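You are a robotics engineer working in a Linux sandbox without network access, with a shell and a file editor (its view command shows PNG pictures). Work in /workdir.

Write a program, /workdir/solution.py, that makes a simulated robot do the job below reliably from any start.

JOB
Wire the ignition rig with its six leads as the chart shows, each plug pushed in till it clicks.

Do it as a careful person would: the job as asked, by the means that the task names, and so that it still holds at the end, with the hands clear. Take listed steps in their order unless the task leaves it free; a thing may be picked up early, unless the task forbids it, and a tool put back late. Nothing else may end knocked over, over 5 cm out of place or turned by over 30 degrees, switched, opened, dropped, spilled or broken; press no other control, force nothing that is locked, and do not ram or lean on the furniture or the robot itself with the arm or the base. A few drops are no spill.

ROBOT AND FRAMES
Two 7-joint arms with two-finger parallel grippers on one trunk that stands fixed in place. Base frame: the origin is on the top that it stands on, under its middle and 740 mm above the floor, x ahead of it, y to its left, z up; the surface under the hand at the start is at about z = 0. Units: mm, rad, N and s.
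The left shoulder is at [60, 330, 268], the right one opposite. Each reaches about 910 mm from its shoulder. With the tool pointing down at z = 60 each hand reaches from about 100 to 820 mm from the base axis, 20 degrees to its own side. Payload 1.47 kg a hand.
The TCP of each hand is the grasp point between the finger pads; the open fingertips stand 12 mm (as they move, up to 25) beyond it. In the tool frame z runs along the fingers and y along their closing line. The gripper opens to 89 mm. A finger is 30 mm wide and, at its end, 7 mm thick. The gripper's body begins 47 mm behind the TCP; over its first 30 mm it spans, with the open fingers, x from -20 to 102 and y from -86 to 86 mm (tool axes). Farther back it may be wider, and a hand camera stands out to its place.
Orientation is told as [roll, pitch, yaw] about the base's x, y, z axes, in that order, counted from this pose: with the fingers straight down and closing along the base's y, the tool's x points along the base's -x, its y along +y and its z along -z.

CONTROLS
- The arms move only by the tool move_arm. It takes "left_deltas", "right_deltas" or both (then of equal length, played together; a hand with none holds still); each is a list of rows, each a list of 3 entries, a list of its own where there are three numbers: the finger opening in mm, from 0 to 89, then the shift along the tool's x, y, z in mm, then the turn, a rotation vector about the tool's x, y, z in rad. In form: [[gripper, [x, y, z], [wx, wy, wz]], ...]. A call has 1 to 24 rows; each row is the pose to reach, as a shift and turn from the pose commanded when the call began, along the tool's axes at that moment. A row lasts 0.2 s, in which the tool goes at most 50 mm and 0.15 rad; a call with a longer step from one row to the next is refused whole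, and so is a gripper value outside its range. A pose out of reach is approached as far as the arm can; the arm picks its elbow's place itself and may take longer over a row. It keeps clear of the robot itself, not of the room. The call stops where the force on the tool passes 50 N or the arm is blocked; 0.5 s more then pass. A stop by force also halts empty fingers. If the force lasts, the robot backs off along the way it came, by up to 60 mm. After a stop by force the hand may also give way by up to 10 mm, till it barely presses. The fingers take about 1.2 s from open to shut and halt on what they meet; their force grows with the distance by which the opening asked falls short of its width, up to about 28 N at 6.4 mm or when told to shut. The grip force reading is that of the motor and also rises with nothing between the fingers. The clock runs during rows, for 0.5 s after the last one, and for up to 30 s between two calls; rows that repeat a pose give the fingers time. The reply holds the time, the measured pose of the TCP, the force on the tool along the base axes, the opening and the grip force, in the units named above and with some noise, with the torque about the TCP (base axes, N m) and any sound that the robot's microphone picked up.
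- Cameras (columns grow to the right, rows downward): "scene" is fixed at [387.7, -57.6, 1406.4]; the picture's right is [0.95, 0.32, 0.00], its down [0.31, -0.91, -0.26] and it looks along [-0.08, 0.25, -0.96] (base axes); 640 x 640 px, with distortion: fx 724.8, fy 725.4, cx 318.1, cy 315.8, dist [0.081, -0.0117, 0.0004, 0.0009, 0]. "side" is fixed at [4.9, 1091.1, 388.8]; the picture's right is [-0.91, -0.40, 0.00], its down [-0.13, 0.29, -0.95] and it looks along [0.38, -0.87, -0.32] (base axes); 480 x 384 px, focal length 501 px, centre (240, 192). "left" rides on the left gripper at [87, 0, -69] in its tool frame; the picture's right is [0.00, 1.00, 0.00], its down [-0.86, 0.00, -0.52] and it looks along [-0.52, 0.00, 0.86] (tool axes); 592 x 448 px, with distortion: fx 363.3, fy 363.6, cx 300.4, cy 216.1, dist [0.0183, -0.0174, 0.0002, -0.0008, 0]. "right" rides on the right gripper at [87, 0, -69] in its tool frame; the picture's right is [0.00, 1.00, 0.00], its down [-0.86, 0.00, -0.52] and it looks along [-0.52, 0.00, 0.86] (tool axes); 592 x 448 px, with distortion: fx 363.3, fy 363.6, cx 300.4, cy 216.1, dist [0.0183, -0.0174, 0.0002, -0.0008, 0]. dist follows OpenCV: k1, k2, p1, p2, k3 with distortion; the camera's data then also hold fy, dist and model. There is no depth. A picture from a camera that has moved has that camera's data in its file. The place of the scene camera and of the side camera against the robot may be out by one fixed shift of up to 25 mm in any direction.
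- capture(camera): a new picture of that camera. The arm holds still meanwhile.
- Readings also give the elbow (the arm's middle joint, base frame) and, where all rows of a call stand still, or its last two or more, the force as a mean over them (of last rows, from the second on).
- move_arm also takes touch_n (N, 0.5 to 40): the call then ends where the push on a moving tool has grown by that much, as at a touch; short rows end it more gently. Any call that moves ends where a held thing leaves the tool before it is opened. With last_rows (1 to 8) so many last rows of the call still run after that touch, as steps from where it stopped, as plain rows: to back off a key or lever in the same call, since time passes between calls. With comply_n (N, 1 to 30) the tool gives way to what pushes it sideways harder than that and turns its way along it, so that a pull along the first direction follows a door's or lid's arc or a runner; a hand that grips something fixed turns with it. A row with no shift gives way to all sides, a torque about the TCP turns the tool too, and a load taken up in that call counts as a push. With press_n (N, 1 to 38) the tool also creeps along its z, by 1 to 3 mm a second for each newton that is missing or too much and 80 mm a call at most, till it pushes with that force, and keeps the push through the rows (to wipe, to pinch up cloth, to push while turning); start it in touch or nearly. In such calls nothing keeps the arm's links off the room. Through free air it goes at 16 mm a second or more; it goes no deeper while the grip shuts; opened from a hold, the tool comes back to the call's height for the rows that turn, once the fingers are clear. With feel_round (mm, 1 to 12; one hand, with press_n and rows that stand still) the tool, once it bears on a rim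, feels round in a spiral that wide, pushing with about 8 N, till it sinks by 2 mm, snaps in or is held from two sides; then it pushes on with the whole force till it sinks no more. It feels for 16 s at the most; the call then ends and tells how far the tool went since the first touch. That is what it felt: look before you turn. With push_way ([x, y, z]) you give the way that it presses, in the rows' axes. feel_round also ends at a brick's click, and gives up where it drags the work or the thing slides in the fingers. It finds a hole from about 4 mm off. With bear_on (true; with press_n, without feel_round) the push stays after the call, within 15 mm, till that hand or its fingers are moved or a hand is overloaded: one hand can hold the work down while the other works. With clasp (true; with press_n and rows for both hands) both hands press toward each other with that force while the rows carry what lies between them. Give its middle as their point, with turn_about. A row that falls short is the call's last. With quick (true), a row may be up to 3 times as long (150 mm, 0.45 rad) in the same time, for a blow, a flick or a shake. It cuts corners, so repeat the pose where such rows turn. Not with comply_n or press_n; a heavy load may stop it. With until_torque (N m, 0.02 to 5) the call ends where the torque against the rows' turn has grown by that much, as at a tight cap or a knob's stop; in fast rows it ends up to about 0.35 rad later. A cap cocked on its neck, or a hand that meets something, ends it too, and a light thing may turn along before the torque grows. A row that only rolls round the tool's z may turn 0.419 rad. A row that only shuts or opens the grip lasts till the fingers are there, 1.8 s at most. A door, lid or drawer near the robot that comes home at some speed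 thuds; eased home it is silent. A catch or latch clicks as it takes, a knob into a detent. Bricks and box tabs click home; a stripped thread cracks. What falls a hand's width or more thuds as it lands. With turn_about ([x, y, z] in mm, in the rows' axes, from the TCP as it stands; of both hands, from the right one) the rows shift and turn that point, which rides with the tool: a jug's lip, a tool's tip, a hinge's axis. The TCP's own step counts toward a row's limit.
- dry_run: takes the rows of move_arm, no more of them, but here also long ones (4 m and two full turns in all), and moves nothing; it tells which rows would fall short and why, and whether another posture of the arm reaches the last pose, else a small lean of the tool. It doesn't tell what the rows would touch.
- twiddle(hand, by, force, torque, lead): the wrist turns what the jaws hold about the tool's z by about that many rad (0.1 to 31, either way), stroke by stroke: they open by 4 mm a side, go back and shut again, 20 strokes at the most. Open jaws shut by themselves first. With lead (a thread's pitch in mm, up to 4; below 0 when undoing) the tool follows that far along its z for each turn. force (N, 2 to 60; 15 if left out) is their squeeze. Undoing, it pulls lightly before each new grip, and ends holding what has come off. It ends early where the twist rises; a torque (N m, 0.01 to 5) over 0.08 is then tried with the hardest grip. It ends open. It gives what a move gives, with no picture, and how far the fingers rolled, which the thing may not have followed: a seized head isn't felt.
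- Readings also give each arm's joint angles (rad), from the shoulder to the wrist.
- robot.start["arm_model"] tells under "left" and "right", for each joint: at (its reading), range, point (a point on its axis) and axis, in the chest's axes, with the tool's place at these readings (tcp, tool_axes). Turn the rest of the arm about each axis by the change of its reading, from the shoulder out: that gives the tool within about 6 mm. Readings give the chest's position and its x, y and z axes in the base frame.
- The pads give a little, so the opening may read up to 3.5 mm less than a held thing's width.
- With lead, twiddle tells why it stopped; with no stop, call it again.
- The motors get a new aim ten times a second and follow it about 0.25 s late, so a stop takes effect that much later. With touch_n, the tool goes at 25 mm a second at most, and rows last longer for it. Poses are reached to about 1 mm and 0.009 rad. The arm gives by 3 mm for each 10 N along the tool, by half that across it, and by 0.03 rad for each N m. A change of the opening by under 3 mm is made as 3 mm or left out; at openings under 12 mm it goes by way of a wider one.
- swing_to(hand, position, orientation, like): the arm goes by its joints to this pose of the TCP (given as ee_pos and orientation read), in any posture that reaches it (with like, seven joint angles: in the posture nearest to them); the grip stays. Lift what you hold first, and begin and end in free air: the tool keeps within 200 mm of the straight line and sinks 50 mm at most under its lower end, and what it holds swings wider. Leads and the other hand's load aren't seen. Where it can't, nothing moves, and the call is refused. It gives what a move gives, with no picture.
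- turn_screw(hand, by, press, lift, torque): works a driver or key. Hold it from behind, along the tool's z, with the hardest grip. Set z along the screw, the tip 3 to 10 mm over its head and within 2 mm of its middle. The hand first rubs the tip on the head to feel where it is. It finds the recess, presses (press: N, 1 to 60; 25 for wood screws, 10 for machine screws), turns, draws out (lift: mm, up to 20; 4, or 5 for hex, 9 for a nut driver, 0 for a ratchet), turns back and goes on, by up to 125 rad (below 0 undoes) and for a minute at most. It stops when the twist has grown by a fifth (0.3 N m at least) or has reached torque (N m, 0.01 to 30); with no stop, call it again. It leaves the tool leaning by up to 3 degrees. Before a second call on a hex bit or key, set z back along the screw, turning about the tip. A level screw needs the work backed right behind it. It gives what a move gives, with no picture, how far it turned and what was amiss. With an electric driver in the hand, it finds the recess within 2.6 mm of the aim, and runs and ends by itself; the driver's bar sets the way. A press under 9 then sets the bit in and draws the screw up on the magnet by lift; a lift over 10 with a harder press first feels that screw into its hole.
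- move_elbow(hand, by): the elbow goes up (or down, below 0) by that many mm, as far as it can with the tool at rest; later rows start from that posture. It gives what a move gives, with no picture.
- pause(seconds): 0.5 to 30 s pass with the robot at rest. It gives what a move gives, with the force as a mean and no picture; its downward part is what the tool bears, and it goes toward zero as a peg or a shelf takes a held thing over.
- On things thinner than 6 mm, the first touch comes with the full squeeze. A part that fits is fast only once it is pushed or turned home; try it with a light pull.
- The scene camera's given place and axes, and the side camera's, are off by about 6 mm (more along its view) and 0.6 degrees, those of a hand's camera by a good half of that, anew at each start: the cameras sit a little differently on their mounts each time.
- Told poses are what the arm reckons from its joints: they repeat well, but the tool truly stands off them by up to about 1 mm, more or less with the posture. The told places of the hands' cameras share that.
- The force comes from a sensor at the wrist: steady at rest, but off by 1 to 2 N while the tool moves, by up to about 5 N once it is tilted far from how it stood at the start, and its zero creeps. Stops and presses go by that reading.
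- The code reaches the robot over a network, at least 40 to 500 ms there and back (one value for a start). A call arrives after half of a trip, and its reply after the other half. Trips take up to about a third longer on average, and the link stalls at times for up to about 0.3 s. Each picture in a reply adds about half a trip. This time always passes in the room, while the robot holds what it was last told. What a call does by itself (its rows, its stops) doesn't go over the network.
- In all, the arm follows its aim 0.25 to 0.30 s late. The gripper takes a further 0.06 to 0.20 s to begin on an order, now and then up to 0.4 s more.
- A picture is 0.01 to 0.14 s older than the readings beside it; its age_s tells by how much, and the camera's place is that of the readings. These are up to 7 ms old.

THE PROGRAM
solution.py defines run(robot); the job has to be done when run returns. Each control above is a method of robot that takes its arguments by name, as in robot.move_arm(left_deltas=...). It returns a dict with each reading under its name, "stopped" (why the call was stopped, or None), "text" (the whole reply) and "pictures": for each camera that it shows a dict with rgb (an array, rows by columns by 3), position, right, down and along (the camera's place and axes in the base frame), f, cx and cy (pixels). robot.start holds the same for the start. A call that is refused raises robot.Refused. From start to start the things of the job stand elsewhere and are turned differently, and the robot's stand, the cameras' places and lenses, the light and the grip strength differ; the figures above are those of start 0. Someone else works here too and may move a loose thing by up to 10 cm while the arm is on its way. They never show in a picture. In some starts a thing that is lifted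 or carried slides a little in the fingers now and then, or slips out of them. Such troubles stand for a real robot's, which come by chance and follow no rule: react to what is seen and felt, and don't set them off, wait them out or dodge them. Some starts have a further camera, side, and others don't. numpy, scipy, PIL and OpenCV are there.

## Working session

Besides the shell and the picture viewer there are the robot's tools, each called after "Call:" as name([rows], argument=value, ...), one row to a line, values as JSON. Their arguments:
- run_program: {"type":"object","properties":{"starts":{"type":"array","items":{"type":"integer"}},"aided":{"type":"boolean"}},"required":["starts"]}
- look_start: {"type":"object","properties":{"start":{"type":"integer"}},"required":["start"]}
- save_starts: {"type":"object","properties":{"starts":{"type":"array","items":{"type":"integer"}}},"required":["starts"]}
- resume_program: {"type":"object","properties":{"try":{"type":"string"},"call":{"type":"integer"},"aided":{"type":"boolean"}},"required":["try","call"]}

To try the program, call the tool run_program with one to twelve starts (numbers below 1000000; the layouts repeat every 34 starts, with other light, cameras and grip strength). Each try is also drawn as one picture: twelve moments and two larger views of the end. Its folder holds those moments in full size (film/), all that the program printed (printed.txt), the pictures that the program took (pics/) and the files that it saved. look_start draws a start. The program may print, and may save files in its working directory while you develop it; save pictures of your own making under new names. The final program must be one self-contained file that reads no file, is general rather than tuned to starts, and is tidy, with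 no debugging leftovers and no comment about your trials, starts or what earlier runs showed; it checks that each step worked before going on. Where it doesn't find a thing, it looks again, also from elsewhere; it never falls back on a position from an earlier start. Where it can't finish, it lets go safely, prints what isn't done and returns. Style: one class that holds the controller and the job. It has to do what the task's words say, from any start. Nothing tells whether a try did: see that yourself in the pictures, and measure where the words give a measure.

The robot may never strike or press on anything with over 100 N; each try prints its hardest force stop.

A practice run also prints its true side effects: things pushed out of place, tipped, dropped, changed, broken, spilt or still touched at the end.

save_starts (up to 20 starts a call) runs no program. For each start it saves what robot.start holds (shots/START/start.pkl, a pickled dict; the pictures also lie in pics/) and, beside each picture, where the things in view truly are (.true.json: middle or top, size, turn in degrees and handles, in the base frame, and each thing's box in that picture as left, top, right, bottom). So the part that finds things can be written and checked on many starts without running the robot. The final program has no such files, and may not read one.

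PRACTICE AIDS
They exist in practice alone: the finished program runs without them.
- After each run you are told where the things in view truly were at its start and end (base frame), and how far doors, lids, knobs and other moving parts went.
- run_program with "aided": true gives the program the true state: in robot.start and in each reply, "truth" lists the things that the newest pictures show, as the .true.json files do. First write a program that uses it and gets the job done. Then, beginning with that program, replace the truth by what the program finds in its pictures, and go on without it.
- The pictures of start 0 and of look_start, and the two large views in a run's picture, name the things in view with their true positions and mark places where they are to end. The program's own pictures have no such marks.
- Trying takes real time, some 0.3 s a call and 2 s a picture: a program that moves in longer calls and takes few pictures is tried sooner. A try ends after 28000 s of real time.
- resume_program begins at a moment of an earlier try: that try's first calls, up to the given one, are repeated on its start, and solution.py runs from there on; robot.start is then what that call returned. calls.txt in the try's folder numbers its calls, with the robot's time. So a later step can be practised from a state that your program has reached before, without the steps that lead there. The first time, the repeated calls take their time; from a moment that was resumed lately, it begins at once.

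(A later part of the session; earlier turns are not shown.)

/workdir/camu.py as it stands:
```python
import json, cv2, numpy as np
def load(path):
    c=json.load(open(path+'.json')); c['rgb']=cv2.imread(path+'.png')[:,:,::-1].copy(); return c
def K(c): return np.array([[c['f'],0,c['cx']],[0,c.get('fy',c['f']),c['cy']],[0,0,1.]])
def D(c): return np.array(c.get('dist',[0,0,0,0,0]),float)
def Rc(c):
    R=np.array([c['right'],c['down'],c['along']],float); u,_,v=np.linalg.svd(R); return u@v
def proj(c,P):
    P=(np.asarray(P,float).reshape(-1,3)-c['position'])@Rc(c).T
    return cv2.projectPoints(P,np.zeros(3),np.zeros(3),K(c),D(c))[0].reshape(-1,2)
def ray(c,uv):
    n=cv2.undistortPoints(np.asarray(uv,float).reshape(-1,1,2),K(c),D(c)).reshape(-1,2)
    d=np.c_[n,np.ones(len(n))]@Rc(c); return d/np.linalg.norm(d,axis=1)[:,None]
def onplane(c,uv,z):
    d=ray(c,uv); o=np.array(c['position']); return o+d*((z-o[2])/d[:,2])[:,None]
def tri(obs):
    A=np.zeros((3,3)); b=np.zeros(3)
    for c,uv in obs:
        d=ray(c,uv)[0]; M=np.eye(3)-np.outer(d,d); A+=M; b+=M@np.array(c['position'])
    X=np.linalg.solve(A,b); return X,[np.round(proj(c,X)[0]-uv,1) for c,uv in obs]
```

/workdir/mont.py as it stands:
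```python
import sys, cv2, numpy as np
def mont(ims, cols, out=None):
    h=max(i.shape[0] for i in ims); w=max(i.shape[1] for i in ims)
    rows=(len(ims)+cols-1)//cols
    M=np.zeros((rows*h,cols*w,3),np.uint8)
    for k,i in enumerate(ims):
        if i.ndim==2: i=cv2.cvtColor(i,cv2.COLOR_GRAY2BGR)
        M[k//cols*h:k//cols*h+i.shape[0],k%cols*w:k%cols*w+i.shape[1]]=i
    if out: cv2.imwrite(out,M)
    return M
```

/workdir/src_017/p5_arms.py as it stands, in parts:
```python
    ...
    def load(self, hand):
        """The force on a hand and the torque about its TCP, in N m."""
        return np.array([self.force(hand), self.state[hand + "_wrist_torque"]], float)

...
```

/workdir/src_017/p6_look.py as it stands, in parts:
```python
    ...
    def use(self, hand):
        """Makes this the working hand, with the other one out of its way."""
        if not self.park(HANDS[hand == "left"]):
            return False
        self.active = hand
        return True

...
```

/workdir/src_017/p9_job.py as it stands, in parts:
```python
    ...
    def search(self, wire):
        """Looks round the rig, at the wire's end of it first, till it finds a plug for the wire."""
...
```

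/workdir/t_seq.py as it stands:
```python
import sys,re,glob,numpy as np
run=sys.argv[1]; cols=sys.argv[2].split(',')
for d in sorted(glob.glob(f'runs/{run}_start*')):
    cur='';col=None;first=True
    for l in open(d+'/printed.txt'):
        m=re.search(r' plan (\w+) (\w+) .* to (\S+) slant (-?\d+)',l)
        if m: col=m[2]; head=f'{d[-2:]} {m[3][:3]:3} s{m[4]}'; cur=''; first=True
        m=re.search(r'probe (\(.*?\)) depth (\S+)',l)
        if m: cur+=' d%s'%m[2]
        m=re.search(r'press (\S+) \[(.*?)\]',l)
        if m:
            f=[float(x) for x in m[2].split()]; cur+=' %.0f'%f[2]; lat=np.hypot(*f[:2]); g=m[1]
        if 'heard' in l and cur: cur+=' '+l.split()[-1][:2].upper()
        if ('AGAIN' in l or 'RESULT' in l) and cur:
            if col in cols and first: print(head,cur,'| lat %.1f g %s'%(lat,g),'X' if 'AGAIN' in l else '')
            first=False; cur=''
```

```bash
cd /workdir; for r in 012 017; do python t_seq.py $r orange > v/o_$r.txt; echo $r total $(wc -l < v/o_$r.txt) X $(grep -c X v/o_$r.txt); python - <<E
import re,numpy as np
pk=[]
for l in open('v/o_$r.txt'):
    body=l.split('|')[0]
    if 'SN' in body:
        v=[int(x) for x in re.findall(r' (-?\d+)(?= )',body.split('SN')[0].split(' d')[-1]+' ')]
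        pk.append(max(v or [0]))
print('peaks',np.bincount(pk)[10:], 'from 10')
E
grep X v/o_$r.txt; done; sed -n '/def push_home/,/def draw_out/p' src_012/p8_hand.py; grep -n "press(" src_012/p8_hand.py
```

```text
012 total 106 X 21
peaks [ 0  0  3  7 36 19 12  2  4  2  1] from 10
36 A   s35  d5.7 0 3 5 7 9 13 14 16 18 21 | lat 2.5 g 0.4 X
36 4   s55  d0.6 d0.7 d1.9 3 3 6 8 6 10 15 18 21 | lat 2.0 g 4.1 X
36 D   s45  d6.7 1 3 6 7 9 11 14 17 19 20 | lat 4.2 g 1.7 X
36 3   s35  d4.6 5 6 4 6 9 11 14 15 16 18 19 21 | lat 4.0 g 3.1 X
42 B   s35  d1.1 d0.3 d3.9 5 8 10 8 11 14 19 20 22 | lat 1.9 g 3.1 X
46 A   s45  d5.7 3 3 5 8 11 13 15 15 19 10 13 17 SN 17 | lat 2.4 g 3.1 X
47 B   s-65  d2.6 6 8 10 15 18 21 | lat 3.9 g 9.7 X
47 B   s35  d6.5 2 4 3 8 11 13 15 17 20 22 | lat 5.8 g 3.2 X
47 B   s-65  d1.3 3 8 11 d1.4 6 8 11 d5.9 6 3 6 8 13 14 17 19 22 | lat 3.5 g 1.9 X
47 A   s45  d4.0 5 7 8 10 9 13 15 19 21 | lat 3.6 g 5.4 X
47 2   s35  d0.6 d0.4 d3.7 6 8 10 9 12 15 17 21 | lat 3.0 g 5.3 X
47 3   s35  d2.6 2 5 6 4 8 8 11 14 17 19 21 | lat 4.5 g 2.2 X
47 1   s-55  d3.8 3 2 4 9 12 16 18 19 21 | lat 2.4 g 3.3 X
49 3   s35  d8.8 3 6 10 14 16 20 | lat 3.6 g 2.4 X
50 1   s45  d6.6 -0 3 5 12 14 17 19 23 | lat 1.9 g 3.8 X
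51 1   s45  d7.6 4 10 13 19 22 | lat 2.0 g 4.9 X
51 C   s35  d0.5 d0.2 d6.0 2 4 6 9 12 14 15 17 20 | lat 3.4 g 2.6 X
51 4   s55  d5.8 3 4 9 13 16 19 22 | lat 2.2 g 3.7 X
54 4   s35  d8.7 3 8 10 12 15 19 20 | lat 2.7 g 2.8 X
58 4   s-55  d6.4 2 3 5 8 10 15 17 20 | lat 2.5 g 2.4 X
58 3   s35  d0.6 d0.9 d0.3 d0.5 d0.2 d4.0 5 7 9 12 13 18 21 | lat 3.4 g 6.2 X
017 total 96 X 16
peaks [ 0  0  3 10 22 16 12  6  6  4  1] from 10
48 3   s35  d7.9 -0 2 6 8 11 14 13 14 12 16 19 24 | lat 3.3 g 2.9 X
52 A   s35  d8.4 -0 3 8 10 13 13 14 19 23 | lat 3.3 g 2.4 X
52 2   s55  d0.4 d8.0 1 4 8 14 17 20 | lat 2.7 g 6.0 X
57 B   s35  d7.7 0 3 6 9 11 12 16 16 18 21 | lat 4.0 g 6.6 X
57 4   s35  d6.1 -3 2 3 5 7 10 13 12 14 14 14 14 16 15 16 19 20 | lat 1.3 g 2.6 X
57 3   s45  d6.2 -2 1 3 6 10 12 16 17 21 | lat 3.9 g 5.5 X
59 3   s55  d3.7 2 4 3 6 8 9 11 14 16 18 16 17 16 18 18 18 23 | lat 2.1 g 1.9 X
61 A   s-55  d5.0 1 3 8 5 9 10 14 17 19 21 | lat 4.0 g 5.7 X
61 C   s35  d0.8 d1.1 d0.9 d0.2 d0.5 d0.4 d0.7 d0.5 d0.5 d1.2 d0.4 | lat 1.0 g 1.4 X
61 3   s55  d1.5 1 4 4 3 3 5 5 10 15 20 | lat 5.3 g 7.0 X
62 C   s35  d6.4 -3 2 2 6 11 13 16 20 | lat 3.3 g 5.3 X
62 4   s-55  d4.4 1 3 6 7 10 12 13 16 17 19 20 21 | lat 3.1 g 8.2 X
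62 3   s35  d5.7 -2 1 2 4 5 8 9 10 12 15 16 15 16 16 16 18 17 16 17 18 20 22 | lat 2.3 g 2.8 X
63 D   s-75  d2.8 -0 0 2 2 4 7 10 12 15 18 23 | lat 6.1 g 9.2 X
66 4   s35  d1.6 0 2 2 6 6 9 8 12 14 19 20 18 19 22 | lat 1.3 g 6.1 X
66 3   s35  d1.7 0 1 3 3 3 6 8 9 12 14 15 16 18 19 20 | lat 3.1 g 8.4 X
160:    def press(self, hand, rest, limit, lowest):
190:                self.press(hand, rest, 11, over(offset, pin - 3)[0][2])
209:        pushes = self.press(hand, rest, 28, over[2] - 3)
228:            pushes = self.press(hand, rest, 20, self.hand_at(hold, mouth - miss + UP, frame)[0][2])
```

```bash
cd /workdir; cat > t_lat.py <<'E'
import sys,re,glob,pickle,numpy as np
import dev
rows=[]
for run in ('012','017'):
  for d in sorted(glob.glob(f'runs/{run}_start*')):
    cur=[];pic=None
    for l in open(d+'/printed.txt'):
        m=re.search(r' plan (\w+) (\w+) .* to (\S+) slant (-?\d+)',l)
        if m: col=m[2]; sl=int(m[4]); cur=[]; so=m[3]
        m=re.search(r'in hand \[(.*?)\] (\S+) \[(.*?)\] \[(.*?)\] (\S+) (\S+) pic (\d+)',l)
        if m: pic=int(m[7]); miss=np.array(m[1].split(),float); ang=np.array(m[4].split(),float); wid=float(m[6])
        if 'probe' in l: cur=[]; off=eval(re.search(r'probe (\(.*?\))',l)[1])
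        m=re.search(r'press (\S+) \[(.*?)\](?: \[(.*?)\] \[(.*?)\])?',l)
        if m: cur.append([float(m[1])]+[float(x) for x in (m[2]+' '+(m[3] or '0 0')+' '+(m[4] or '0 0')).split()])
        if 'shoulder' in l: cur=[] ; pic=None
        if ('AGAIN' in l or 'RESULT' in l):
            if cur and pic:
                fr=pickle.load(open(d+'/hand_%03d.pkl'%pic,'rb'))[2]
                a=np.array(cur); F=a[:,1:4]; top=fr[:2,1]; side=fr[:2,2]
                rows.append(dict(run=run,d=d[-2:],so=so,col=col,sl=sl,ok='RESULT' in l and 'True' in l,g=a[:,0],fz=F[:,2],ft=F[:,:2]@top,fs=F[:,:2]@side,tt=a[:,4:6]@top,ts=a[:,4:6]@side,rt=a[:,6:8]@top,rs=a[:,6:8]@side,miss=miss,ang=ang,wid=wid,off=off))
            cur=[]
pickle.dump(rows,open('lat.pkl','wb'))
for run in ('012','017'):
  for colset in (('orange',),('red','blue')):
    for ok in (True,False):
      R=[r for r in rows if r['run']==run and r['col'] in colset and r['ok']==ok and r['sl']>0]
      print(run,colset,ok,len(R))
      for lo,hi in ((0,5),(5,8),(8,11),(11,14),(14,17),(17,25)):
        v=np.array([[r[k][i] for k in ('ft','fs','tt','ts','rt','rs')] for r in R for i in range(len(r['fz'])) if lo<=r['fz'][i]<hi and i<=r['fz'].argmax()])
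        if len(v): print('    fz %2d-%2d n=%3d'%(lo,hi,len(v)),'  '.join('%s %5.1f±%4.1f'%(k,v[:,j].mean(),v[:,j].std()) for j,k in enumerate(('ft','fs','tt','ts','rt','rs')) if run=='017' or j<2))
E
python t_lat.py
```

```text
012 ('orange',) True 77
    fz  0- 5 n=155 ft  -0.5± 1.3  fs   0.1± 1.3
    fz  5- 8 n= 90 ft  -0.4± 1.2  fs   0.0± 1.8
    fz  8-11 n= 96 ft  -0.3± 1.3  fs  -0.1± 2.0
    fz 11-14 n=108 ft  -0.5± 1.3  fs   0.1± 2.1
    fz 14-17 n= 68 ft  -0.3± 1.5  fs   0.5± 2.1
    fz 17-25 n= 11 ft   0.1± 1.2  fs   0.8± 2.1
012 ('orange',) False 25
    fz  0- 5 n= 41 ft  -0.2± 1.1  fs  -0.3± 1.4
    fz  5- 8 n= 29 ft   0.0± 1.1  fs  -0.2± 1.7
    fz  8-11 n= 31 ft  -0.2± 1.1  fs   0.0± 2.1
    fz 11-14 n= 27 ft  -0.2± 1.6  fs  -0.1± 2.4
    fz 14-17 n= 26 ft  -0.4± 1.5  fs   0.1± 2.4
    fz 17-25 n= 55 ft  -0.3± 2.2  fs  -0.2± 2.5
012 ('red', 'blue') True 49
    fz  0- 5 n= 17 ft   0.1± 0.7  fs  -0.4± 1.1
    fz  5- 8 n= 85 ft  -0.3± 1.0  fs  -0.0± 1.4
    fz  8-11 n= 69 ft  -0.1± 1.1  fs  -0.3± 1.9
    fz 11-14 n= 67 ft  -0.2± 1.3  fs  -0.1± 2.1
    fz 14-17 n= 36 ft  -0.2± 1.4  fs  -0.5± 2.2
    fz 17-25 n=  2 ft  -1.2± 0.8  fs   0.7± 0.3
012 ('red', 'blue') False 6
    fz  0- 5 n=  4 ft   0.4± 0.9  fs  -0.4± 0.3
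    fz  5- 8 n=  7 ft   0.7± 1.5  fs  -0.3± 0.6
    fz  8-11 n= 10 ft   0.8± 1.9  fs  -0.5± 0.4
    fz 11-14 n=  9 ft   1.1± 1.4  fs  -0.7± 0.5
    fz 14-17 n=  9 ft   0.5± 1.7  fs  -0.6± 0.3
    fz 17-25 n= 15 ft   0.5± 1.4  fs  -0.8± 0.7
017 ('orange',) True 72
    fz  0- 5 n=164 ft  -0.4± 1.0  fs  -0.0± 0.8  tt   0.7±30.3  ts  10.1±37.1  rt   0.1± 0.7  rs   0.2± 0.8
    fz  5- 8 n= 76 ft  -0.5± 1.1  fs   0.1± 1.5  tt  -0.6±27.5  ts   2.6±36.6  rt   0.0± 1.4  rs   0.5± 1.5
    fz  8-11 n= 89 ft  -0.2± 1.4  fs   0.3± 1.8  tt   1.0±32.5  ts  -0.2±37.2  rt   0.1± 1.2  rs   0.7± 1.7
    fz 11-14 n=129 ft  -0.3± 1.2  fs   0.6± 1.9  tt   1.4±30.8  ts  -2.3±41.8  rt   0.2± 1.3  rs   0.5± 1.9
    fz 14-17 n= 68 ft  -0.4± 1.3  fs   0.1± 2.2  tt   2.5±35.3  ts   5.9±33.8  rt   0.3± 1.4  rs   0.3± 2.0
    fz 17-25 n= 21 ft  -0.3± 1.6  fs  -0.3± 2.8  tt  -0.3±27.8  ts   5.2±40.9  rt   0.2± 1.2  rs   0.7± 1.8
017 ('orange',) False 20
    fz  0- 5 n= 57 ft  -0.7± 1.0  fs  -0.2± 1.2  tt  -1.3±38.9  ts  17.6±42.8  rt   0.0± 0.8  rs   0.2± 1.1
    fz  5- 8 n= 24 ft  -0.1± 1.3  fs   0.6± 1.3  tt  11.8±27.2  ts  19.4±47.1  rt   0.2± 1.4  rs   0.8± 2.2
    fz  8-11 n= 28 ft   0.0± 1.2  fs   1.0± 1.4  tt   7.8±26.5  ts  18.9±38.6  rt   0.6± 1.2  rs   0.6± 2.2
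    fz 11-14 n= 33 ft   0.2± 1.5  fs   1.3± 1.5  tt  10.9±34.1  ts   3.1±57.9  rt   0.5± 1.2  rs   1.2± 2.3
    fz 14-17 n= 48 ft   0.2± 1.2  fs   1.2± 1.5  tt  -0.0±43.2  ts   4.7±53.3  rt   0.9± 1.6  rs   0.6± 3.3
    fz 17-25 n= 51 ft   0.3± 1.4  fs   1.6± 1.8  tt   2.1±50.1  ts   5.5±47.9  rt   1.1± 1.5  rs   1.3± 2.8
017 ('red', 'blue') True 51
    fz  0- 5 n= 63 ft  -0.4± 0.7  fs  -0.2± 1.1  tt  -5.1±27.0  ts  -3.0±39.9  rt  -0.1± 0.4  rs  -0.1± 0.5
    fz  5- 8 n= 87 ft  -0.6± 0.8  fs   0.1± 1.4  tt  -2.9±31.0  ts   0.8±37.3  rt  -0.1± 0.8  rs   0.0± 1.2
    fz  8-11 n=102 ft  -0.5± 1.0  fs  -0.3± 1.7  tt  -2.1±26.0  ts  -4.2±32.1  rt  -0.2± 1.0  rs   0.0± 1.0
    fz 11-14 n= 71 ft  -0.5± 1.0  fs  -0.2± 1.8  tt   1.6±27.1  ts  -1.8±42.9  rt   0.1± 1.1  rs  -0.2± 1.1
    fz 14-17 n= 52 ft  -0.4± 1.3  fs   0.2± 2.1  tt   0.7±28.9  ts  13.3±43.9  rt   0.1± 1.2  rs   0.0± 1.0
    fz 17-25 n= 12 ft  -0.2± 1.2  fs   0.7± 1.9  tt   2.0±24.5  ts  26.4±47.8  rt  -0.3± 1.9  rs  -0.6± 1.4
017 ('red', 'blue') False 40
    fz  0- 5 n= 65 ft  -0.2± 0.9  fs  -0.1± 0.8  tt   3.9±40.7  ts   1.7±53.3  rt  -0.1± 0.7  rs  -0.1± 1.1
    fz  5- 8 n= 67 ft  -0.1± 1.1  fs   0.2± 1.3  tt   2.5±31.2  ts   1.2±54.7  rt   0.0± 1.3  rs   0.0± 1.7
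    fz  8-11 n= 53 ft  -0.2± 1.1  fs   0.5± 1.4  tt   2.6±35.0  ts   5.4±62.6  rt   0.2± 1.2  rs   0.6± 2.4
    fz 11-14 n= 56 ft  -0.1± 1.3  fs   0.5± 2.0  tt  -1.7±32.5  ts  -6.8±44.7  rt   0.1± 1.5  rs   0.2± 2.3
    fz 14-17 n= 53 ft   0.2± 1.4  fs   0.5± 2.2  tt  -2.9±37.7  ts   8.6±56.5  rt  -0.2± 1.7  rs  -0.1± 2.2
    fz 17-25 n= 78 ft   0.2± 1.3  fs   1.0± 2.3  tt   5.2±34.4  ts  28.4±168.5  rt  -0.3± 1.4  rs   0.1± 2.4
```

```bash
cd /workdir; cat > t_lat2.py <<'E'
import pickle,numpy as np,sys
rows=pickle.load(open('lat.pkl','rb'))
for run in ('012','017'):
  for d in sorted({r['d'] for r in rows if r['run']==run}):
    s=''
    for r in rows:
        if r['run']==run and r['d']==d and r['fz'].max()>11:
            i=r['fz'].argmax(); j=np.argmin(abs(r['fz'][:i+1]-13))
            s+=' %s%s(%+.0f,%+.0f)'%(r['so'][:2],'' if r['ok'] else '*',r['ft'][j]/r['fz'][j]*100,r['fs'][j]/r['fz'][j]*100)
    print(run,d,s[:330])
E
python t_lat2.py
```

```text
012 36  B(-3,+19) 1(-6,-20) A*(-6,-16) 2(+5,+5) ba(-14,+4) ba(-11,-13) 3V(-7,-16) C(+12,-18) C(+26,+18) 4*(+5,+8) 4*(+10,+11) D*(+11,-21) D(+0,-25) 3*(-5,+30) 3(-12,+27) sw(+8,+11) SW(+23,+25)
012 42  B*(-8,+8) B(-4,+7) B(-9,+18) 1(-8,-15) A(+8,+29) 2(+2,+3) 2(-13,+2) ba(-11,+2) 3V(-5,-21) C(+11,-23) 4(-6,+11) D(-16,-1) 3(-14,+27) sw(-6,-1) SW(+5,+11)
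012 43  B(-3,+27) A(+3,-36) 2(+1,+18) ba(-9,-6) 3V(+3,-7) C(-2,-12) 4(+11,-11) D(-10,-2) 3(-5,-15) sw(-3,-16) SW(+16,-20)
012 46  B(-11,+11) 1(-3,-10) A*(-13,+16) 2(-9,-2) ba(-3,+7) 3V(+4,-13) C(-4,-11) 4(-7,+5) D(-13,-21) 3(-7,+15) sw(-9,+6) SW(+18,-19)
012 47  B*(+12,+19) B*(+1,+22) B(-12,-11) B*(+22,-35) B*(+30,-20) B*(+8,+32) B(+2,+16) 1(+9,+4) A*(-17,-18) A*(-17,-28) A(+9,+23) 2*(-5,+20) 2(-11,+13) C(-4,+30) 4(+11,+30) D(+13,+21) 3*(+16,-15) 3(+17,-18) sw(-16,+19) SW(-7,+20) 1*(+12,-16) 1(+10,-16) ba(+4,+19) 3V(-3,-18)
012 49  B(-13,+15) 1(-5,-22) A(-11,+1) 2(-6,-26) ba(-1,-1) 3V(-11,-20) C(+21,-6) 4(-2,+18) D(+10,+19) 3*(-20,-2) 3*(-18,-4) sw(+1,-24) SW(-7,+9)
012 50  B(+3,+6) 1*(-4,+12) 1*(-11,+4) 1(-21,+4) A(+8,-26) 2(+7,+17) ba(-15,+2) 3V(+6,-23) C(+5,-24) 4(-3,+7) D(+14,+24) 3(-12,+3) sw(-16,+2) SW(-3,+12)
012 51  B(-8,+10) 1*(+0,+21) 1*(-1,+15) A(-6,+8) A(+1,+7) 2(-7,-5) ba(-7,+1) 3V*(-11,+2) 3V*(-18,-3) 3V(-17,-5) C*(-5,-19) C(-2,-17) 4*(+3,+8) 4(-4,+11) D(-11,-4) 3(-10,+1) sw(-0,-17) SW(-9,+4)
012 53  B(+6,+17) 1(-11,-19) A(+21,-17) 2(-1,+8) ba(+8,+14) 3V(-3,-21) C(+11,+18) 4(-16,+14) D(+7,-29) 3(-13,+9) sw(-11,-11) SW(+9,+23)
012 54  B(+5,+11) 1(-15,-23) A(+5,-22) 2(-11,+2) ba(-7,-11) 3V(-5,-15) C(-12,-12) 4*(-9,+13) 4*(-7,+13) 4(-1,-2) D(+4,-15) 3(-13,-1) sw(-10,+11) SW(+2,+9)
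012 56  B(-9,+16) 1(-15,+4) A(+5,-8) 2(-10,+9) ba(-8,-6) 3V(+6,-26) C(+22,+15) 4(+7,+16) D(+14,+19) 3(-21,-7) sw(+4,-22) SW(-2,+19)
012 58  B(+8,+14) 1(-1,-15) A(-0,-17) 2(-14,+18) ba(+10,+21) 3V(+7,-18) C(-12,+10) 4*(-6,+12) 4*(+6,+14) D(-4,+22) 3*(-8,+9) 3*(-14,-3) D(-5,-3) sw(-2,+15) SW*(+19,-2) SW*(+13,-5) SW*(-5,-9) SW*(+14,-9) sw(-16,+16) SW(+5,+26)
017 44  B(+8,+16) 1(+2,-31) A(+17,-16) 2(-9,+10) ba*(-28,-15) ba(-7,-10) 3V(+5,-26) C(-24,-5) 4(+8,+13) D(-18,-4) 3(+2,+13) sw*(+11,+7) sw*(+13,+1) sw(+8,+3) SW*(+10,-9) SW(+18,-13)
017 48  B(+5,+20) 1(-13,-23) A(+7,-16) 2(-11,+10) ba(-12,+23) 3V(+17,-30) C(-0,-5) 4(+1,+24) D(+0,+0) 3*(-7,+1) 3(-19,-10) sw(-12,-4) SW(+7,+18)
017 52  B(-4,+15) 1(-6,-9) A*(-13,+12) A(-2,+12) 2*(-3,+5) 2(-9,+5) ba(-13,-21) ba(-8,-12) ba(-8,-11) ba*(-18,-14) ba(-13,-11) C(-16,-18) 4(-3,+3) D(+0,+5) 3(-2,+26) sw*(+0,-1) sw*(-4,+6) sw(+0,+0) SW*(-6,+11) SW*(+4,+25) SW(-6,+16) ba(-14,-12) ba(-10,-16) 3V(-5,+0)
017 55  B(-9,+13) 1(-5,-4) A(-6,+19) 2(-8,-9) ba(-17,+1) 3V(-3,-16) C(-8,-12) 4(-4,+8) D(-10,-15) 3(-10,-16) sw(-10,+6) SW(-8,+9)
017 57  B*(+18,-9) B*(+19,-15) B(+26,-21) 1(+17,-2) A(+16,-10) 2(-2,-26) ba(-11,-13) 3V(-13,-3) C(+23,+3) 4*(-4,+24) 4(-1,+7) D(+3,+24) 3*(+16,+11) 3*(+9,+9) 3*(+14,+26) 3(+10,+12) sw(+4,-17) SW(+6,+15)
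017 59  B(+21,+7) 1(-4,-11) A(+3,-13) A(-5,+10) 2(-14,-3) ba*(-6,+5) ba(-11,+5) 3V(+3,-17) C(+19,+9) 4(+0,+10) D(+6,+20) 3*(+13,+10) 3*(+8,+10) 3*(-8,+7) 3(+9,+13) sw*(-5,+12) sw*(-12,+5) sw*(-13,+8) sw(+1,+3) SW(+21,+12)
017 60  B(+7,+22) 1(-6,-14) A(+15,-18) 2(+1,+11) ba*(-16,+13) ba(-11,+16) 3V(+1,-29) C(-12,-4) 4(+10,+19) D(+8,+15) 3(-21,+14) sw(-6,-20) SW(-12,+12)
017 61  B(-14,+12) 1(+3,-14) A*(+17,-18) A(+8,-16) 2(+3,+14) ba(-1,-9) 3V(+1,-20) C(-1,-15) 4(+1,+15) D(+9,+18) 3*(+1,+22) 3(+5,+11) sw(-10,+5) SW(+7,+16)
017 62  B(-7,+21) 1(-9,-11) A(-17,+16) 2(+7,+20) ba(-5,+6) 3V(-7,-5) C*(+2,-19) C(-11,-20) 4*(+12,+11) 4(+20,+13) D(-16,-20) 3*(-1,+25) 3*(-2,+21) 3(-4,+20) sw*(-35,-8) sw*(+13,+15) sw*(+13,+24) sw*(+18,+23) sw*(+13,+26) sw*(+10,+31) sw*(-13,+10) sw(-4,+17) SW*(+3,+20) SW(+8,+27)
017 63  B(+2,+19) 1(-10,-12) A(+18,-5) 2(-1,+22) ba*(+8,+15) ba*(+6,+18) ba*(+9,+32) ba*(+21,+9) ba*(+6,+22) ba*(+1,-10) ba*(+7,+7) ba(-12,+20) 3V*(-1,-16) 3V(+2,-17) C(+14,+24) 4(+6,+16) D*(+16,+26) D(+20,+19) 3(-9,-0) sw*(-9,-5) sw(-12,-7) SW*(-7,+10) SW(+3,+20)
017 64  B(+4,+21) 1(-1,-8) A(-17,+19) 2(+7,-8) ba*(+12,+24) ba*(+4,+27) ba*(+11,+18) ba(+10,+22) 3V*(-1,-26) 3V*(-1,-20) 3V*(+4,-29) 3V(+2,-24) C(-5,-13) 4(-5,+25) D(-10,+16) 3(-16,-3) sw(-10,+9) SW(-7,+5)
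017 66  B(-5,+10) 1(+1,-23) A(-3,-12) ba*(-5,+12) ba(-5,+12) ba(-5,-17) 3V(-13,-14) C(-8,-14) 4*(-10,+9) 4*(+1,+13) 4(-14,+11) D(-10,-22) 3*(-12,+21) 3*(-2,+15) 3(-7,+19) sw*(-12,+1) sw*(-4,-1) sw(-10,-10) SW(-6,+14)
```

```bash
cd /workdir; sed -i "s/rows.append(dict(run=run,/rig=pickle.load(open(d+'\/hand_%03d.pkl'%pic,'rb'))[5]; cs,sn=np.cos(rig[3]),np.sin(rig[3]); rows.append(dict(X=F[:,:2]@[cs,sn],Y=F[:,:2]@[-sn,cs],lean=np.degrees(np.arctan2(top[1],top[0])-rig[3]),yaw=rig[3],run=run,/" t_lat.py; python t_lat.py >/dev/null; cat > t_lat3.py <<'E'
import pickle,numpy as np,matplotlib
matplotlib.use('Agg'); import matplotlib.pyplot as P
rows=pickle.load(open('lat.pkl','rb'))
f,ax=P.subplots(3,4,figsize=(16,12))
for a,so in zip(ax.flat,['A','B','C','D','1','2','3','4','battery','3V','switch','SW']):
    for r in rows:
        if r['so']==so and r['fz'].max()>11:
            i=r['fz'].argmax(); j=np.argmin(abs(r['fz'][:i+1]-13))
            a.plot(r['X'][j],r['Y'][j],('o' if r['run']=='012' else 's'),color='g' if r['ok'] else 'r')
    a.set_title(so); a.set_xlim(-5,5); a.set_ylim(-5,5); a.grid()
P.tight_layout(); P.savefig('v/lat.png',dpi=70)
E
python t_lat3.py || python - <<'E'
import pickle,numpy as np
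rows=pickle.load(open('/workdir/lat.pkl','rb'))
for so in ['A','B','C','D','1','2','3','4','battery','3V','switch','SW']:
  for ok in (True,False):
    v=[]
    for r in rows:
        if r['so']==so and r['fz'].max()>11 and r['ok']==ok:
            i=r['fz'].argmax(); j=np.argmin(abs(r['fz'][:i+1]-13)); v.append((r['X'][j],r['Y'][j]))
    v=np.array(v)
    if len(v): print(so,ok,len(v),v.mean(0).round(1),v.std(0).round(1))
E
```

```text
A True 24 [-1.9 -0.8] [0.9 1.4]
A False 6 [-2.6 -0.3] [0.6 1.5]
B True 26 [-2.   0.3] [0.7 1.3]
B False 8 [-2.5 -0.2] [1.7 2.2]
C True 25 [-2.2 -0.1] [0.8 1.2]
C False 2 [-2.4  0.5] [0.1 0.4]
D True 25 [-1.8  0.3] [1.  1.6]
D False 2 [-2.1 -1.4] [1.  2.4]
1 True 23 [-1.6 -0.2] [1.2 1.3]
1 False 5 [-2.  -0.1] [0.6 0.6]
2 True 24 [-1.1  0.2] [1.1 1.2]
2 False 2 [-1.1 -0.5] [0.8 1.2]
3 True 22 [-1.4 -0.7] [0.8 1.7]
3 False 18 [-1.4 -0.3] [0.9 1.9]
4 True 22 [-1.5  0.5] [1.  1.1]
4 False 11 [-1.6  0.2] [0.4 1. ]
battery True 31 [-1.5 -0.9] [0.9 0.8]
battery False 15 [-1.8 -1.6] [1.2 0.8]
3V True 24 [-1.8 -0.9] [1.  1.4]
3V False 6 [-1.9 -1.5] [0.7 1. ]
switch True 25 [-1.3  0.2] [1.1 1.1]
switch False 17 [-1.1 -0.5] [0.8 2.1]
SW True 24 [-1.2 -0.1] [1.3 1.9]
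SW False 9 [-0.1 -0.3] [1.2 1.6]Traceback (most recent call last):
  File "/workdir/t_lat3.py", line 1, in <module>
    import pickle,numpy as np,matplotlib
ModuleNotFoundError: No module named 'matplotlib'
```

```bash
cd /workdir; python - <<'E'
import pickle,numpy as np
rows=pickle.load(open('/workdir/lat.pkl','rb'))
for yaw in (0,-45,45):
  for lo,hi in ((-1,3),(3,6),(6,9),(9,12),(12,15),(15,25)):
    v=np.array([(r['X'][j],r['Y'][j]) for r in rows if abs(np.degrees(r['yaw'])-yaw)<10 and r['ok'] for j in range(r['fz'].argmax()+1) if lo<=r['fz'][j]<hi])
    print(yaw,lo,hi,len(v),v.mean(0).round(1),v.std(0).round(1))
  v=np.array([(r['X'][-1],r['Y'][-1],r['fz'][-1]) for r in rows if abs(np.degrees(r['yaw'])-yaw)<10 and r['ok']])
  print('after snap',v.mean(0).round(1),v.std(0).round(1))
print('by lean')
for a in range(-180,180,45):
  for ok in (True,False):
    R=[r for r in rows if (r['lean']-a+22.5)%360<45 and r['ok']==ok and r['fz'].max()>11]
    v=np.array([(r['X'][j],r['Y'][j]) for r in R for j in range(r['fz'].argmax()+1) if 10<=r['fz'][j]<15])
    if len(v): print(a,ok,len(R),v.mean(0).round(1),v.std(0).round(1))
E
```

```text
0 -1 3 92 [-0.3  0.2] [0.8 1. ]
0 3 6 124 [-0.8 -0.1] [1.  1.3]
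0 6 9 135 [-1.  -0.3] [1.  1.4]
0 9 12 138 [-1.4 -0.3] [1.  1.4]
0 12 15 153 [-1.3 -0.5] [1.  1.6]
0 15 25 56 [-1.8 -1.1] [0.9 1.8]
after snap [-0.4  0.1  9.4] [0.8 0.9 2.4]
-45 -1 3 120 [-0.3  0. ] [1. 1.]
-45 3 6 145 [-0.8 -0. ] [1.  1.3]
-45 6 9 156 [-1.3 -0.5] [1.1 1.1]
-45 9 12 161 [-1.6 -0.7] [1.1 1.3]
-45 12 15 153 [-1.7 -0.9] [1.3 1.3]
-45 15 25 65 [-2.1 -0.6] [1.3 1.1]
after snap [-0.1  0.1  9.2] [0.9 0.8 1.9]
45 -1 3 75 [-0.2 -0. ] [1. 1.]
45 3 6 102 [-0.7  0.3] [0.9 1. ]
45 6 9 111 [-1.4  0.4] [1.1 1. ]
45 9 12 128 [-1.5  0.5] [1.1 1.1]
45 12 15 131 [-1.6  0.8] [1.1 1.2]
45 15 25 52 [-1.4  1.3] [1.5 1.2]
after snap [-0.1  0.1  9.5] [0.9 0.8 2.1]
by lean
-180 True 18 [-1.5 -0.2] [1.1 1.7]
-180 False 10 [-1.8  0.3] [1.3 1.9]
-135 True 39 [-1.4  0.7] [1.1 1.5]
-135 False 7 [-1.   1.3] [0.8 0.8]
-90 True 62 [-1.7 -0. ] [1.2 1.2]
-90 False 35 [-1.2 -0.5] [1.4 1.4]
-45 True 36 [-1.2 -0.1] [1.4 1.6]
-45 False 16 [-1.2 -0.8] [1.  1.6]
0 True 44 [-1.1 -1. ] [1.  1.5]
0 False 17 [-1.3 -1.2] [0.8 1.3]
45 True 17 [-1.4  0.6] [0.9 1.5]
45 False 2 [-0.   2.7] [0.3 0.5]
90 True 60 [-2.  -0.3] [1.  1.1]
90 False 8 [-2.7 -0.7] [0.5 1.3]
135 True 19 [-1.7 -1.6] [0.9 0.8]
135 False 6 [-2.  -1.9] [0.8 0.8]
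```

```bash
cd /workdir; diff <(grep -v "#DBG" src_012/p8_hand.py) <(grep -v "#DBG" src_017/p8_hand.py) | grep -v '^>' | cut -c1-150 | head -120; diff src_012/p7_plan.py src_017/p7_plan.py | cut -c1-150 | head -60; diff src_012/p0_head.py src_017/p0_head.py
```

```text
107,113c107,113
<     def circling(self, plan, hold, mouth, radius, heights):
<         """The hand's poses that take the pin's tip round a socket's axis at these heights over its mouth,
<         eight to a turn, and as far out as there is room."""
<         hand, pin, frame = plan.hand, PIN_LENGTH[plan.plug.colour], self.goal_frame(plan, hold)
<         rings = np.linspace(0, radius, 8)[:, None, None] * self.heading(np.arange(len(heights)) * np.pi / 4)
<         tips = mouth + rings + np.outer(heights, UP)
<         positions, tool = self.hand_at(hold, tips + pin * UP, frame)
---
116,122c116,150
<         free = np.isfinite(self.tightness(positions[:, :, None], tools[:, :, None], 2 * CORNER_RADIUS + 3, solids, ()))
<         beside = np.linalg.norm(points[:, :2] - tips[:, :, None, :2], axis=-1) - radii
<         free &= ((beside > CORNER_RADIUS + 2) | (points[:, 2] + radii < tips[:, :, None, 2] - 0.2)).all(-1)
<         q, reached = self.follow(hand, np.tile(self.joints(hand), free.shape + (1,)), positions, tools, 4)
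<         free &= reached & (self.joint_room(hand, q) > 0.03) & (self.clearance(hand, q, LEAVE_OPEN) > 5)
<         widest = np.logical_and.accumulate(free[1:]).sum(0)
<         return [(position, tool) for position in positions[widest, np.arange(len(heights))]]
---
125,128c153
<         """Brings the pin down to just over its socket; returns the mouth as seen and the pin's error, or None.
< 
<         It circles on the way, so that cords slip off the plug's face, and at last sweeps low cords aside:
<         a cord between the plug and its socket would keep it from going home."""
---
130,133d154
< 
<         def over(mouth, height):
<             return self.hand_at(hold, mouth + (PIN_LENGTH[colour] + height) * UP, self.goal_frame(plan, hold))
< 
136,141c157,161
<             if height < 45:
<                 self.play(hand, self.circling(plan, hold, self.mouth(socket), radius, np.linspace(45, 8, 24)), touch_n=6)
<             self.move(hand, over(self.mouth(socket), height), step=10, touch_n=6)
<             if np.linalg.norm(self.pose(hand)[0] - over(self.mouth(socket), height)[0]) > 6:
<                 return None
<             if not self.gripping(hand, hold):
---
144,158c164,182
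<         mouth, miss = self.sight_socket(views, socket), views[-1].miss
<         self.play(hand, [over(mouth - miss, 2)] + self.circling(plan, hold, mouth - miss, radius, np.full(9, 2.0)),
<                   touch_n=5)
<         return mouth, miss
< 
<     def press(self, hand, rest, limit, lowest):
<         """Pushes down in steps, giving way sideways, till a click, a force of limit or the TCP's height lowest.
< 
<         Returns the force after each step."""
<         pushes = [self.force(hand) - rest]
<         while ("snap" not in self.heard and pushes[-1][2] <= limit and self.pose(hand)[0][2] >= lowest
<                and len(pushes) < 25):
<             self.shift(hand, np.r_[np.clip(0.1 * pushes[-1][:2], -0.6, 0.6), -1.5])
<             pushes.append(self.force(hand) - rest)
<         return np.array(pushes)[:, 2]
---
162c186,191
<         return "snap" in self.heard and pushes[-1] < pushes.max() - 1.5
---
164,167c193,195
<     def feel_hole(self, hand, hold, pin, mouth, frame):
<         """Sets the pin down at one place after another till it sinks; returns the force at rest, or None."""
<         def over(offset, height):
<             return self.hand_at(hold, mouth + frame[:, 1:] @ offset + height * UP, frame)
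---
173,177c201,206
<             self.move(hand, over(offset, pin + 3.5))
<             rest = self.force(hand)
<             self.move(hand, over(offset, 1), step=1, touch_n=7)
<             if 1.2 < depth() < 3:
<                 self.press(hand, rest, 11, over(offset, pin - 3)[0][2])
---
180c209
<             if depth() > 2.6 or "snap" in self.heard:
---
185,189c214,219
<     def push_shoulder(self, hand, hold, front, pin, rest):
<         """Pushes a plug that stands in its socket till its front is at this place, with the fingers' corners
<         on its shoulder. That takes more force than the grip on its sides can give."""
<         tool = self.aim[hand][1]
<         over = front + BODY_LENGTH * UP - tool @ [np.sign(hold.slant) * FINGER_HALF, 0, FINGER_END]
---
191c221
<         self.move(hand, (over + pin * UP, tool), step=6, touch_n=6)
---
193,194c223,224
<         self.move(hand, (over, tool), step=1, touch_n=10)
<         pushes = self.press(hand, rest, 28, over[2] - 3)
---
195a226
197a229,257
201,203c261,265
<         One that won't go home is drawn out again and comes down once more, in wider circles."""
<         hand, colour, pin = plan.hand, plan.plug.colour, PIN_LENGTH[plan.plug.colour]
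<         for radius in CIRCLES:
---
207,214c269
<             (mouth, miss), frame = sighted, self.goal_frame(plan, hold)
<             self.heard = self.heard.replace("snap", "")
<             rest = self.feel_hole(hand, hold, pin, mouth - miss, frame)
<             if rest is None:
<                 break
<             pushes = self.press(hand, rest, 20, self.hand_at(hold, mouth - miss + UP, frame)[0][2])
<             self.move(hand, self.pose(hand))
<             if self.clicked_home(pushes):
---
216,227c271
<             seat = mouth - miss + frame[:, 2] * ((self.plug_in_hand(hand, hold)[0] - mouth + miss) @ frame[:, 2])
<             blocked = pushes[-1] > 20 and radius in CIRCLES[:2]
<             if "snap" in self.heard or not (blocked or self.rise([self.capture(hand)], mouth, colour) > pin - 2):
<                 if "snap" not in self.heard and self.clicked_home(self.push_shoulder(hand, hold, seat, pin, rest)):
<                     return True
<                 self.grip(hand, LEAVE_OPEN)
<                 rise = np.nan_to_num(self.rise([self.capture(hand)], mouth, colour))
<                 if "snap" in self.heard and (rise < HOME_WITHIN or radius == CIRCLES[-1]):
<                     return True
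<                 self.move(hand, self.hand_at(hold, seat + max(rise, 1) * UP, frame), step=4, touch_n=5)
<                 self.grip(hand, 0.0)
<             if not self.gripping(hand, hold):
---
229c273
<             self.draw_out(hand, pin + 45)
179c179
<         down = [np.broadcast_to(part, (len(q),) + part.shape) for part in self.approach(hold, np.array([60, 30, 0, 40]))]
---
>         down = self.approach(hold, np.tile([60, 30, 0, 40], (len(q), 1)))
68,69c68,73
< # The radius of the plug's circles over its socket, one try after another, and how near its seat it has to end.
< CIRCLES, HOME_WITHIN = (14, 16, 24, 32), 1.0
---
> # A plug is home if it stands less than this over its socket's mouth; a cord under it holds it up to that high.
> HOME_WITHIN, CORD_UNDER = 1.3, 3.3
> # The radius of the circles in which a plug comes down to its socket, one try after another.
> SPIRALS = (0, 0, 16, 0, 24, 0, 0)
> # The ways in which the pin sweeps a socket clear, in degrees from the way to the rig's middle.
> SWEEPS = (0, 90, -90, 45, -45, 180, 135, -135)
73,75c77,80
< PROBES = ((0, 0), (2.2, 0), (-2.2, 0), (0, 2), (0, -2), (4.4, 0), (-4.4, 0), (2.2, 2), (-2.2, -2), (2.2, -2), (-2.2, 2))
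< 
< 
---
> PROBES = ((0, 0), (-2.2, 0), (2.2, 0), (0, 2), (0, -2), (-4.4, 0), (4.4, 0),
>           (-2.2, 2), (2.2, -2), (-2.2, -2), (2.2, 2))
> # The robot's time after which no further plug is taken, in s.
> TIME_LIMIT = 7000
```

```bash
cd /workdir; for r in 012 017; do grep -hE "plan |width|RESULT" runs/${r}_start*/printed.txt | awk '/plan /{b=$0; sub(/.*slant/,"",b)} /width/{w=$3} /RESULT/{split(b,a," "); if (w<12.4 && w>6 || w>14.3) print w, "slant",a[1],"back",a[7], $3,$4,$5}'; done; echo; for s in 48 57 59 62 64; do python t_press.py 017 bad $s | grep -E "SNAP RISE" | sed 's/.*\(.\{75\}\)$/\1/'; done; cat t_why.py; ls runs/017_start66/stock* | tail -3; tail -50 runs/017_start66/printed.txt | grep -E "plug|cord" | cut -c1-120 | tail -12
```

```text
width slant 35 back 22 A True 8.0
width slant 55 back 28 4 True 8.5
width slant -65 back 30 1 True 7.6
width slant 45 back 24 A True 19.2
width slant -65 back 30 B False 0.0
width slant 35 back 22 B False 0.0
width slant 45 back 24 A True 7.6
width slant 35 back 22 3 True 8.0
width slant 45 back 24 1 True 7.2
width slant -55 back 28 4 True 18.9
width slant 35 back 22 3 False 0.0
width slant 45 back 24 SW False 0.0
width slant 45 back 24 SW False 0.0
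10.8 slant -70 back 31 None False 2.4

from dev import *
run,n,k,colour,so=sys.argv[1],int(sys.argv[2]),int(sys.argv[3]),sys.argv[4],sys.argv[5]
w=restore(run,n,k)
wire=(colour,so,w.circuit[so])
C=w.candidates(wire); print([desc(w,p) for p in C], 'chart',w.chart)
for p in C:
    for name,H in (('direct',w.holds_on(p,SLANTS)),('shift',w.holds_on(p,SHIFT_SLANTS,(None,22,14))),('cord',w.cord_holds(p))):
        print(name,len(H))
        for h in H[:10]:
            out=[]
            for hand in HANDS:
                st=w.postures(hand,*w.approach(h,np.array([100])))[0]
                cl=w.clearance(hand,st,TAKE_OPEN,other=w.parked[HANDS[hand=='left']]) if len(st) else np.zeros(0)
                if len(st):
                    down=[np.broadcast_to(part,(len(st),)+part.shape) for part in w.approach(h,np.array([60,30,0,40]))]
                    _,room,gap=w.rehearse(hand,st,*down,TAKE_OPEN,other=w.parked[HANDS[hand=='left']])
                    out.append((hand,len(st),cl.max().round(),room.max().round(2),gap.max().round()))
            print('   slant %.0f back %.0f cost %.1f'%(np.degrees(h.slant),h.back,h.cost),out)
    print('spots',len(w.spots(p,so)))
t=time.time()
for P in w.choices(C,so,False):
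    print('   ',len(P),'%.1fs'%(time.time()-t),[pdesc(w,x) for x in sorted(P,key=lambda p:p.cost)[:2]]); t=time.time()
runs/017_start66/stock_418.pkl
runs/017_start66/stock_421.pkl
runs/017_start66/stock_424.pkl
2907.1    cord [array([-57., -42.,  41.]), array([ 19., -50.,  41.])] score 0.69 top 104
2907.1    cord [array([-57.,  70.,  41.]), array([-48., 158.,  41.])] score 0.61 top 96
2907.1    cord [array([-57., -70.,  41.]), array([ -48., -158.,   41.])] score 0.60 top 101
2907.1    cord [array([-122.,  105.,    7.]), array([-95., 218.,   7.])] score 0.31 top 57
2928.2    plug orange [-121.   105.    12.3] az 89 pitch -10 support 0.76
2928.2    cord [array([-57., -42.,  41.]), array([ 19., -50.,  41.])] score 0.69 top 104
2928.2    cord [array([-57., -70.,  41.]), array([ -48., -158.,   41.])] score 0.60 top 101
2928.2    cord [array([-57.,  70.,  41.]), array([-48., 158.,  41.])] score 0.49 top 96
2937.9    plug orange [-121.4  105.8    7.5] az 89 pitch 0 support 0.80
2937.9    cord [array([-57., -42.,  41.]), array([ 19., -50.,  41.])] score 0.70 top 103
2937.9    cord [array([-57., -70.,  41.]), array([ -48., -158.,   41.])] score 0.59 top 101
2937.9    cord [array([-57.,  70.,  41.]), array([-48., 158.,  41.])] score 0.49 top 96
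```

Call:
save_starts(starts=[44,48,52,55,57,59,60,61,62,63,64,66])

```text
shots/44: start.pkl, pics/000_scene.true.json, pics/000_right.true.json, pics/000_left.true.json, pics/000_side.true.json
shots/48: start.pkl, pics/000_scene.true.json, pics/000_right.true.json, pics/000_left.true.json, pics/000_side.true.json
shots/52: start.pkl, pics/000_scene.true.json, pics/000_right.true.json, pics/000_left.true.json, pics/000_side.true.json
shots/55: start.pkl, pics/000_scene.true.json, pics/000_right.true.json, pics/000_left.true.json, pics/000_side.true.json
shots/57: start.pkl, pics/000_scene.true.json, pics/000_right.true.json, pics/000_left.true.json, pics/000_side.true.json
shots/59: start.pkl, pics/000_scene.true.json, pics/000_right.true.json, pics/000_left.true.json, pics/000_side.true.json
shots/60: start.pkl, pics/000_scene.true.json, pics/000_right.true.json, pics/000_left.true.json, pics/000_side.true.json
shots/61: start.pkl, pics/000_scene.true.json, pics/000_right.true.json, pics/000_left.true.json, pics/000_side.true.json
shots/62: start.pkl, pics/000_scene.true.json, pics/000_right.true.json, pics/000_left.true.json, pics/000_side.true.json
shots/63: start.pkl, pics/000_scene.true.json, pics/000_right.true.json, pics/000_left.true.json, pics/000_side.true.json
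shots/64: start.pkl, pics/000_scene.true.json, pics/000_right.true.json, pics/000_left.true.json, pics/000_side.true.json
shots/66: start.pkl, pics/000_scene.true.json, pics/000_right.true.json, pics/000_left.true.json, pics/000_side.true.json
```

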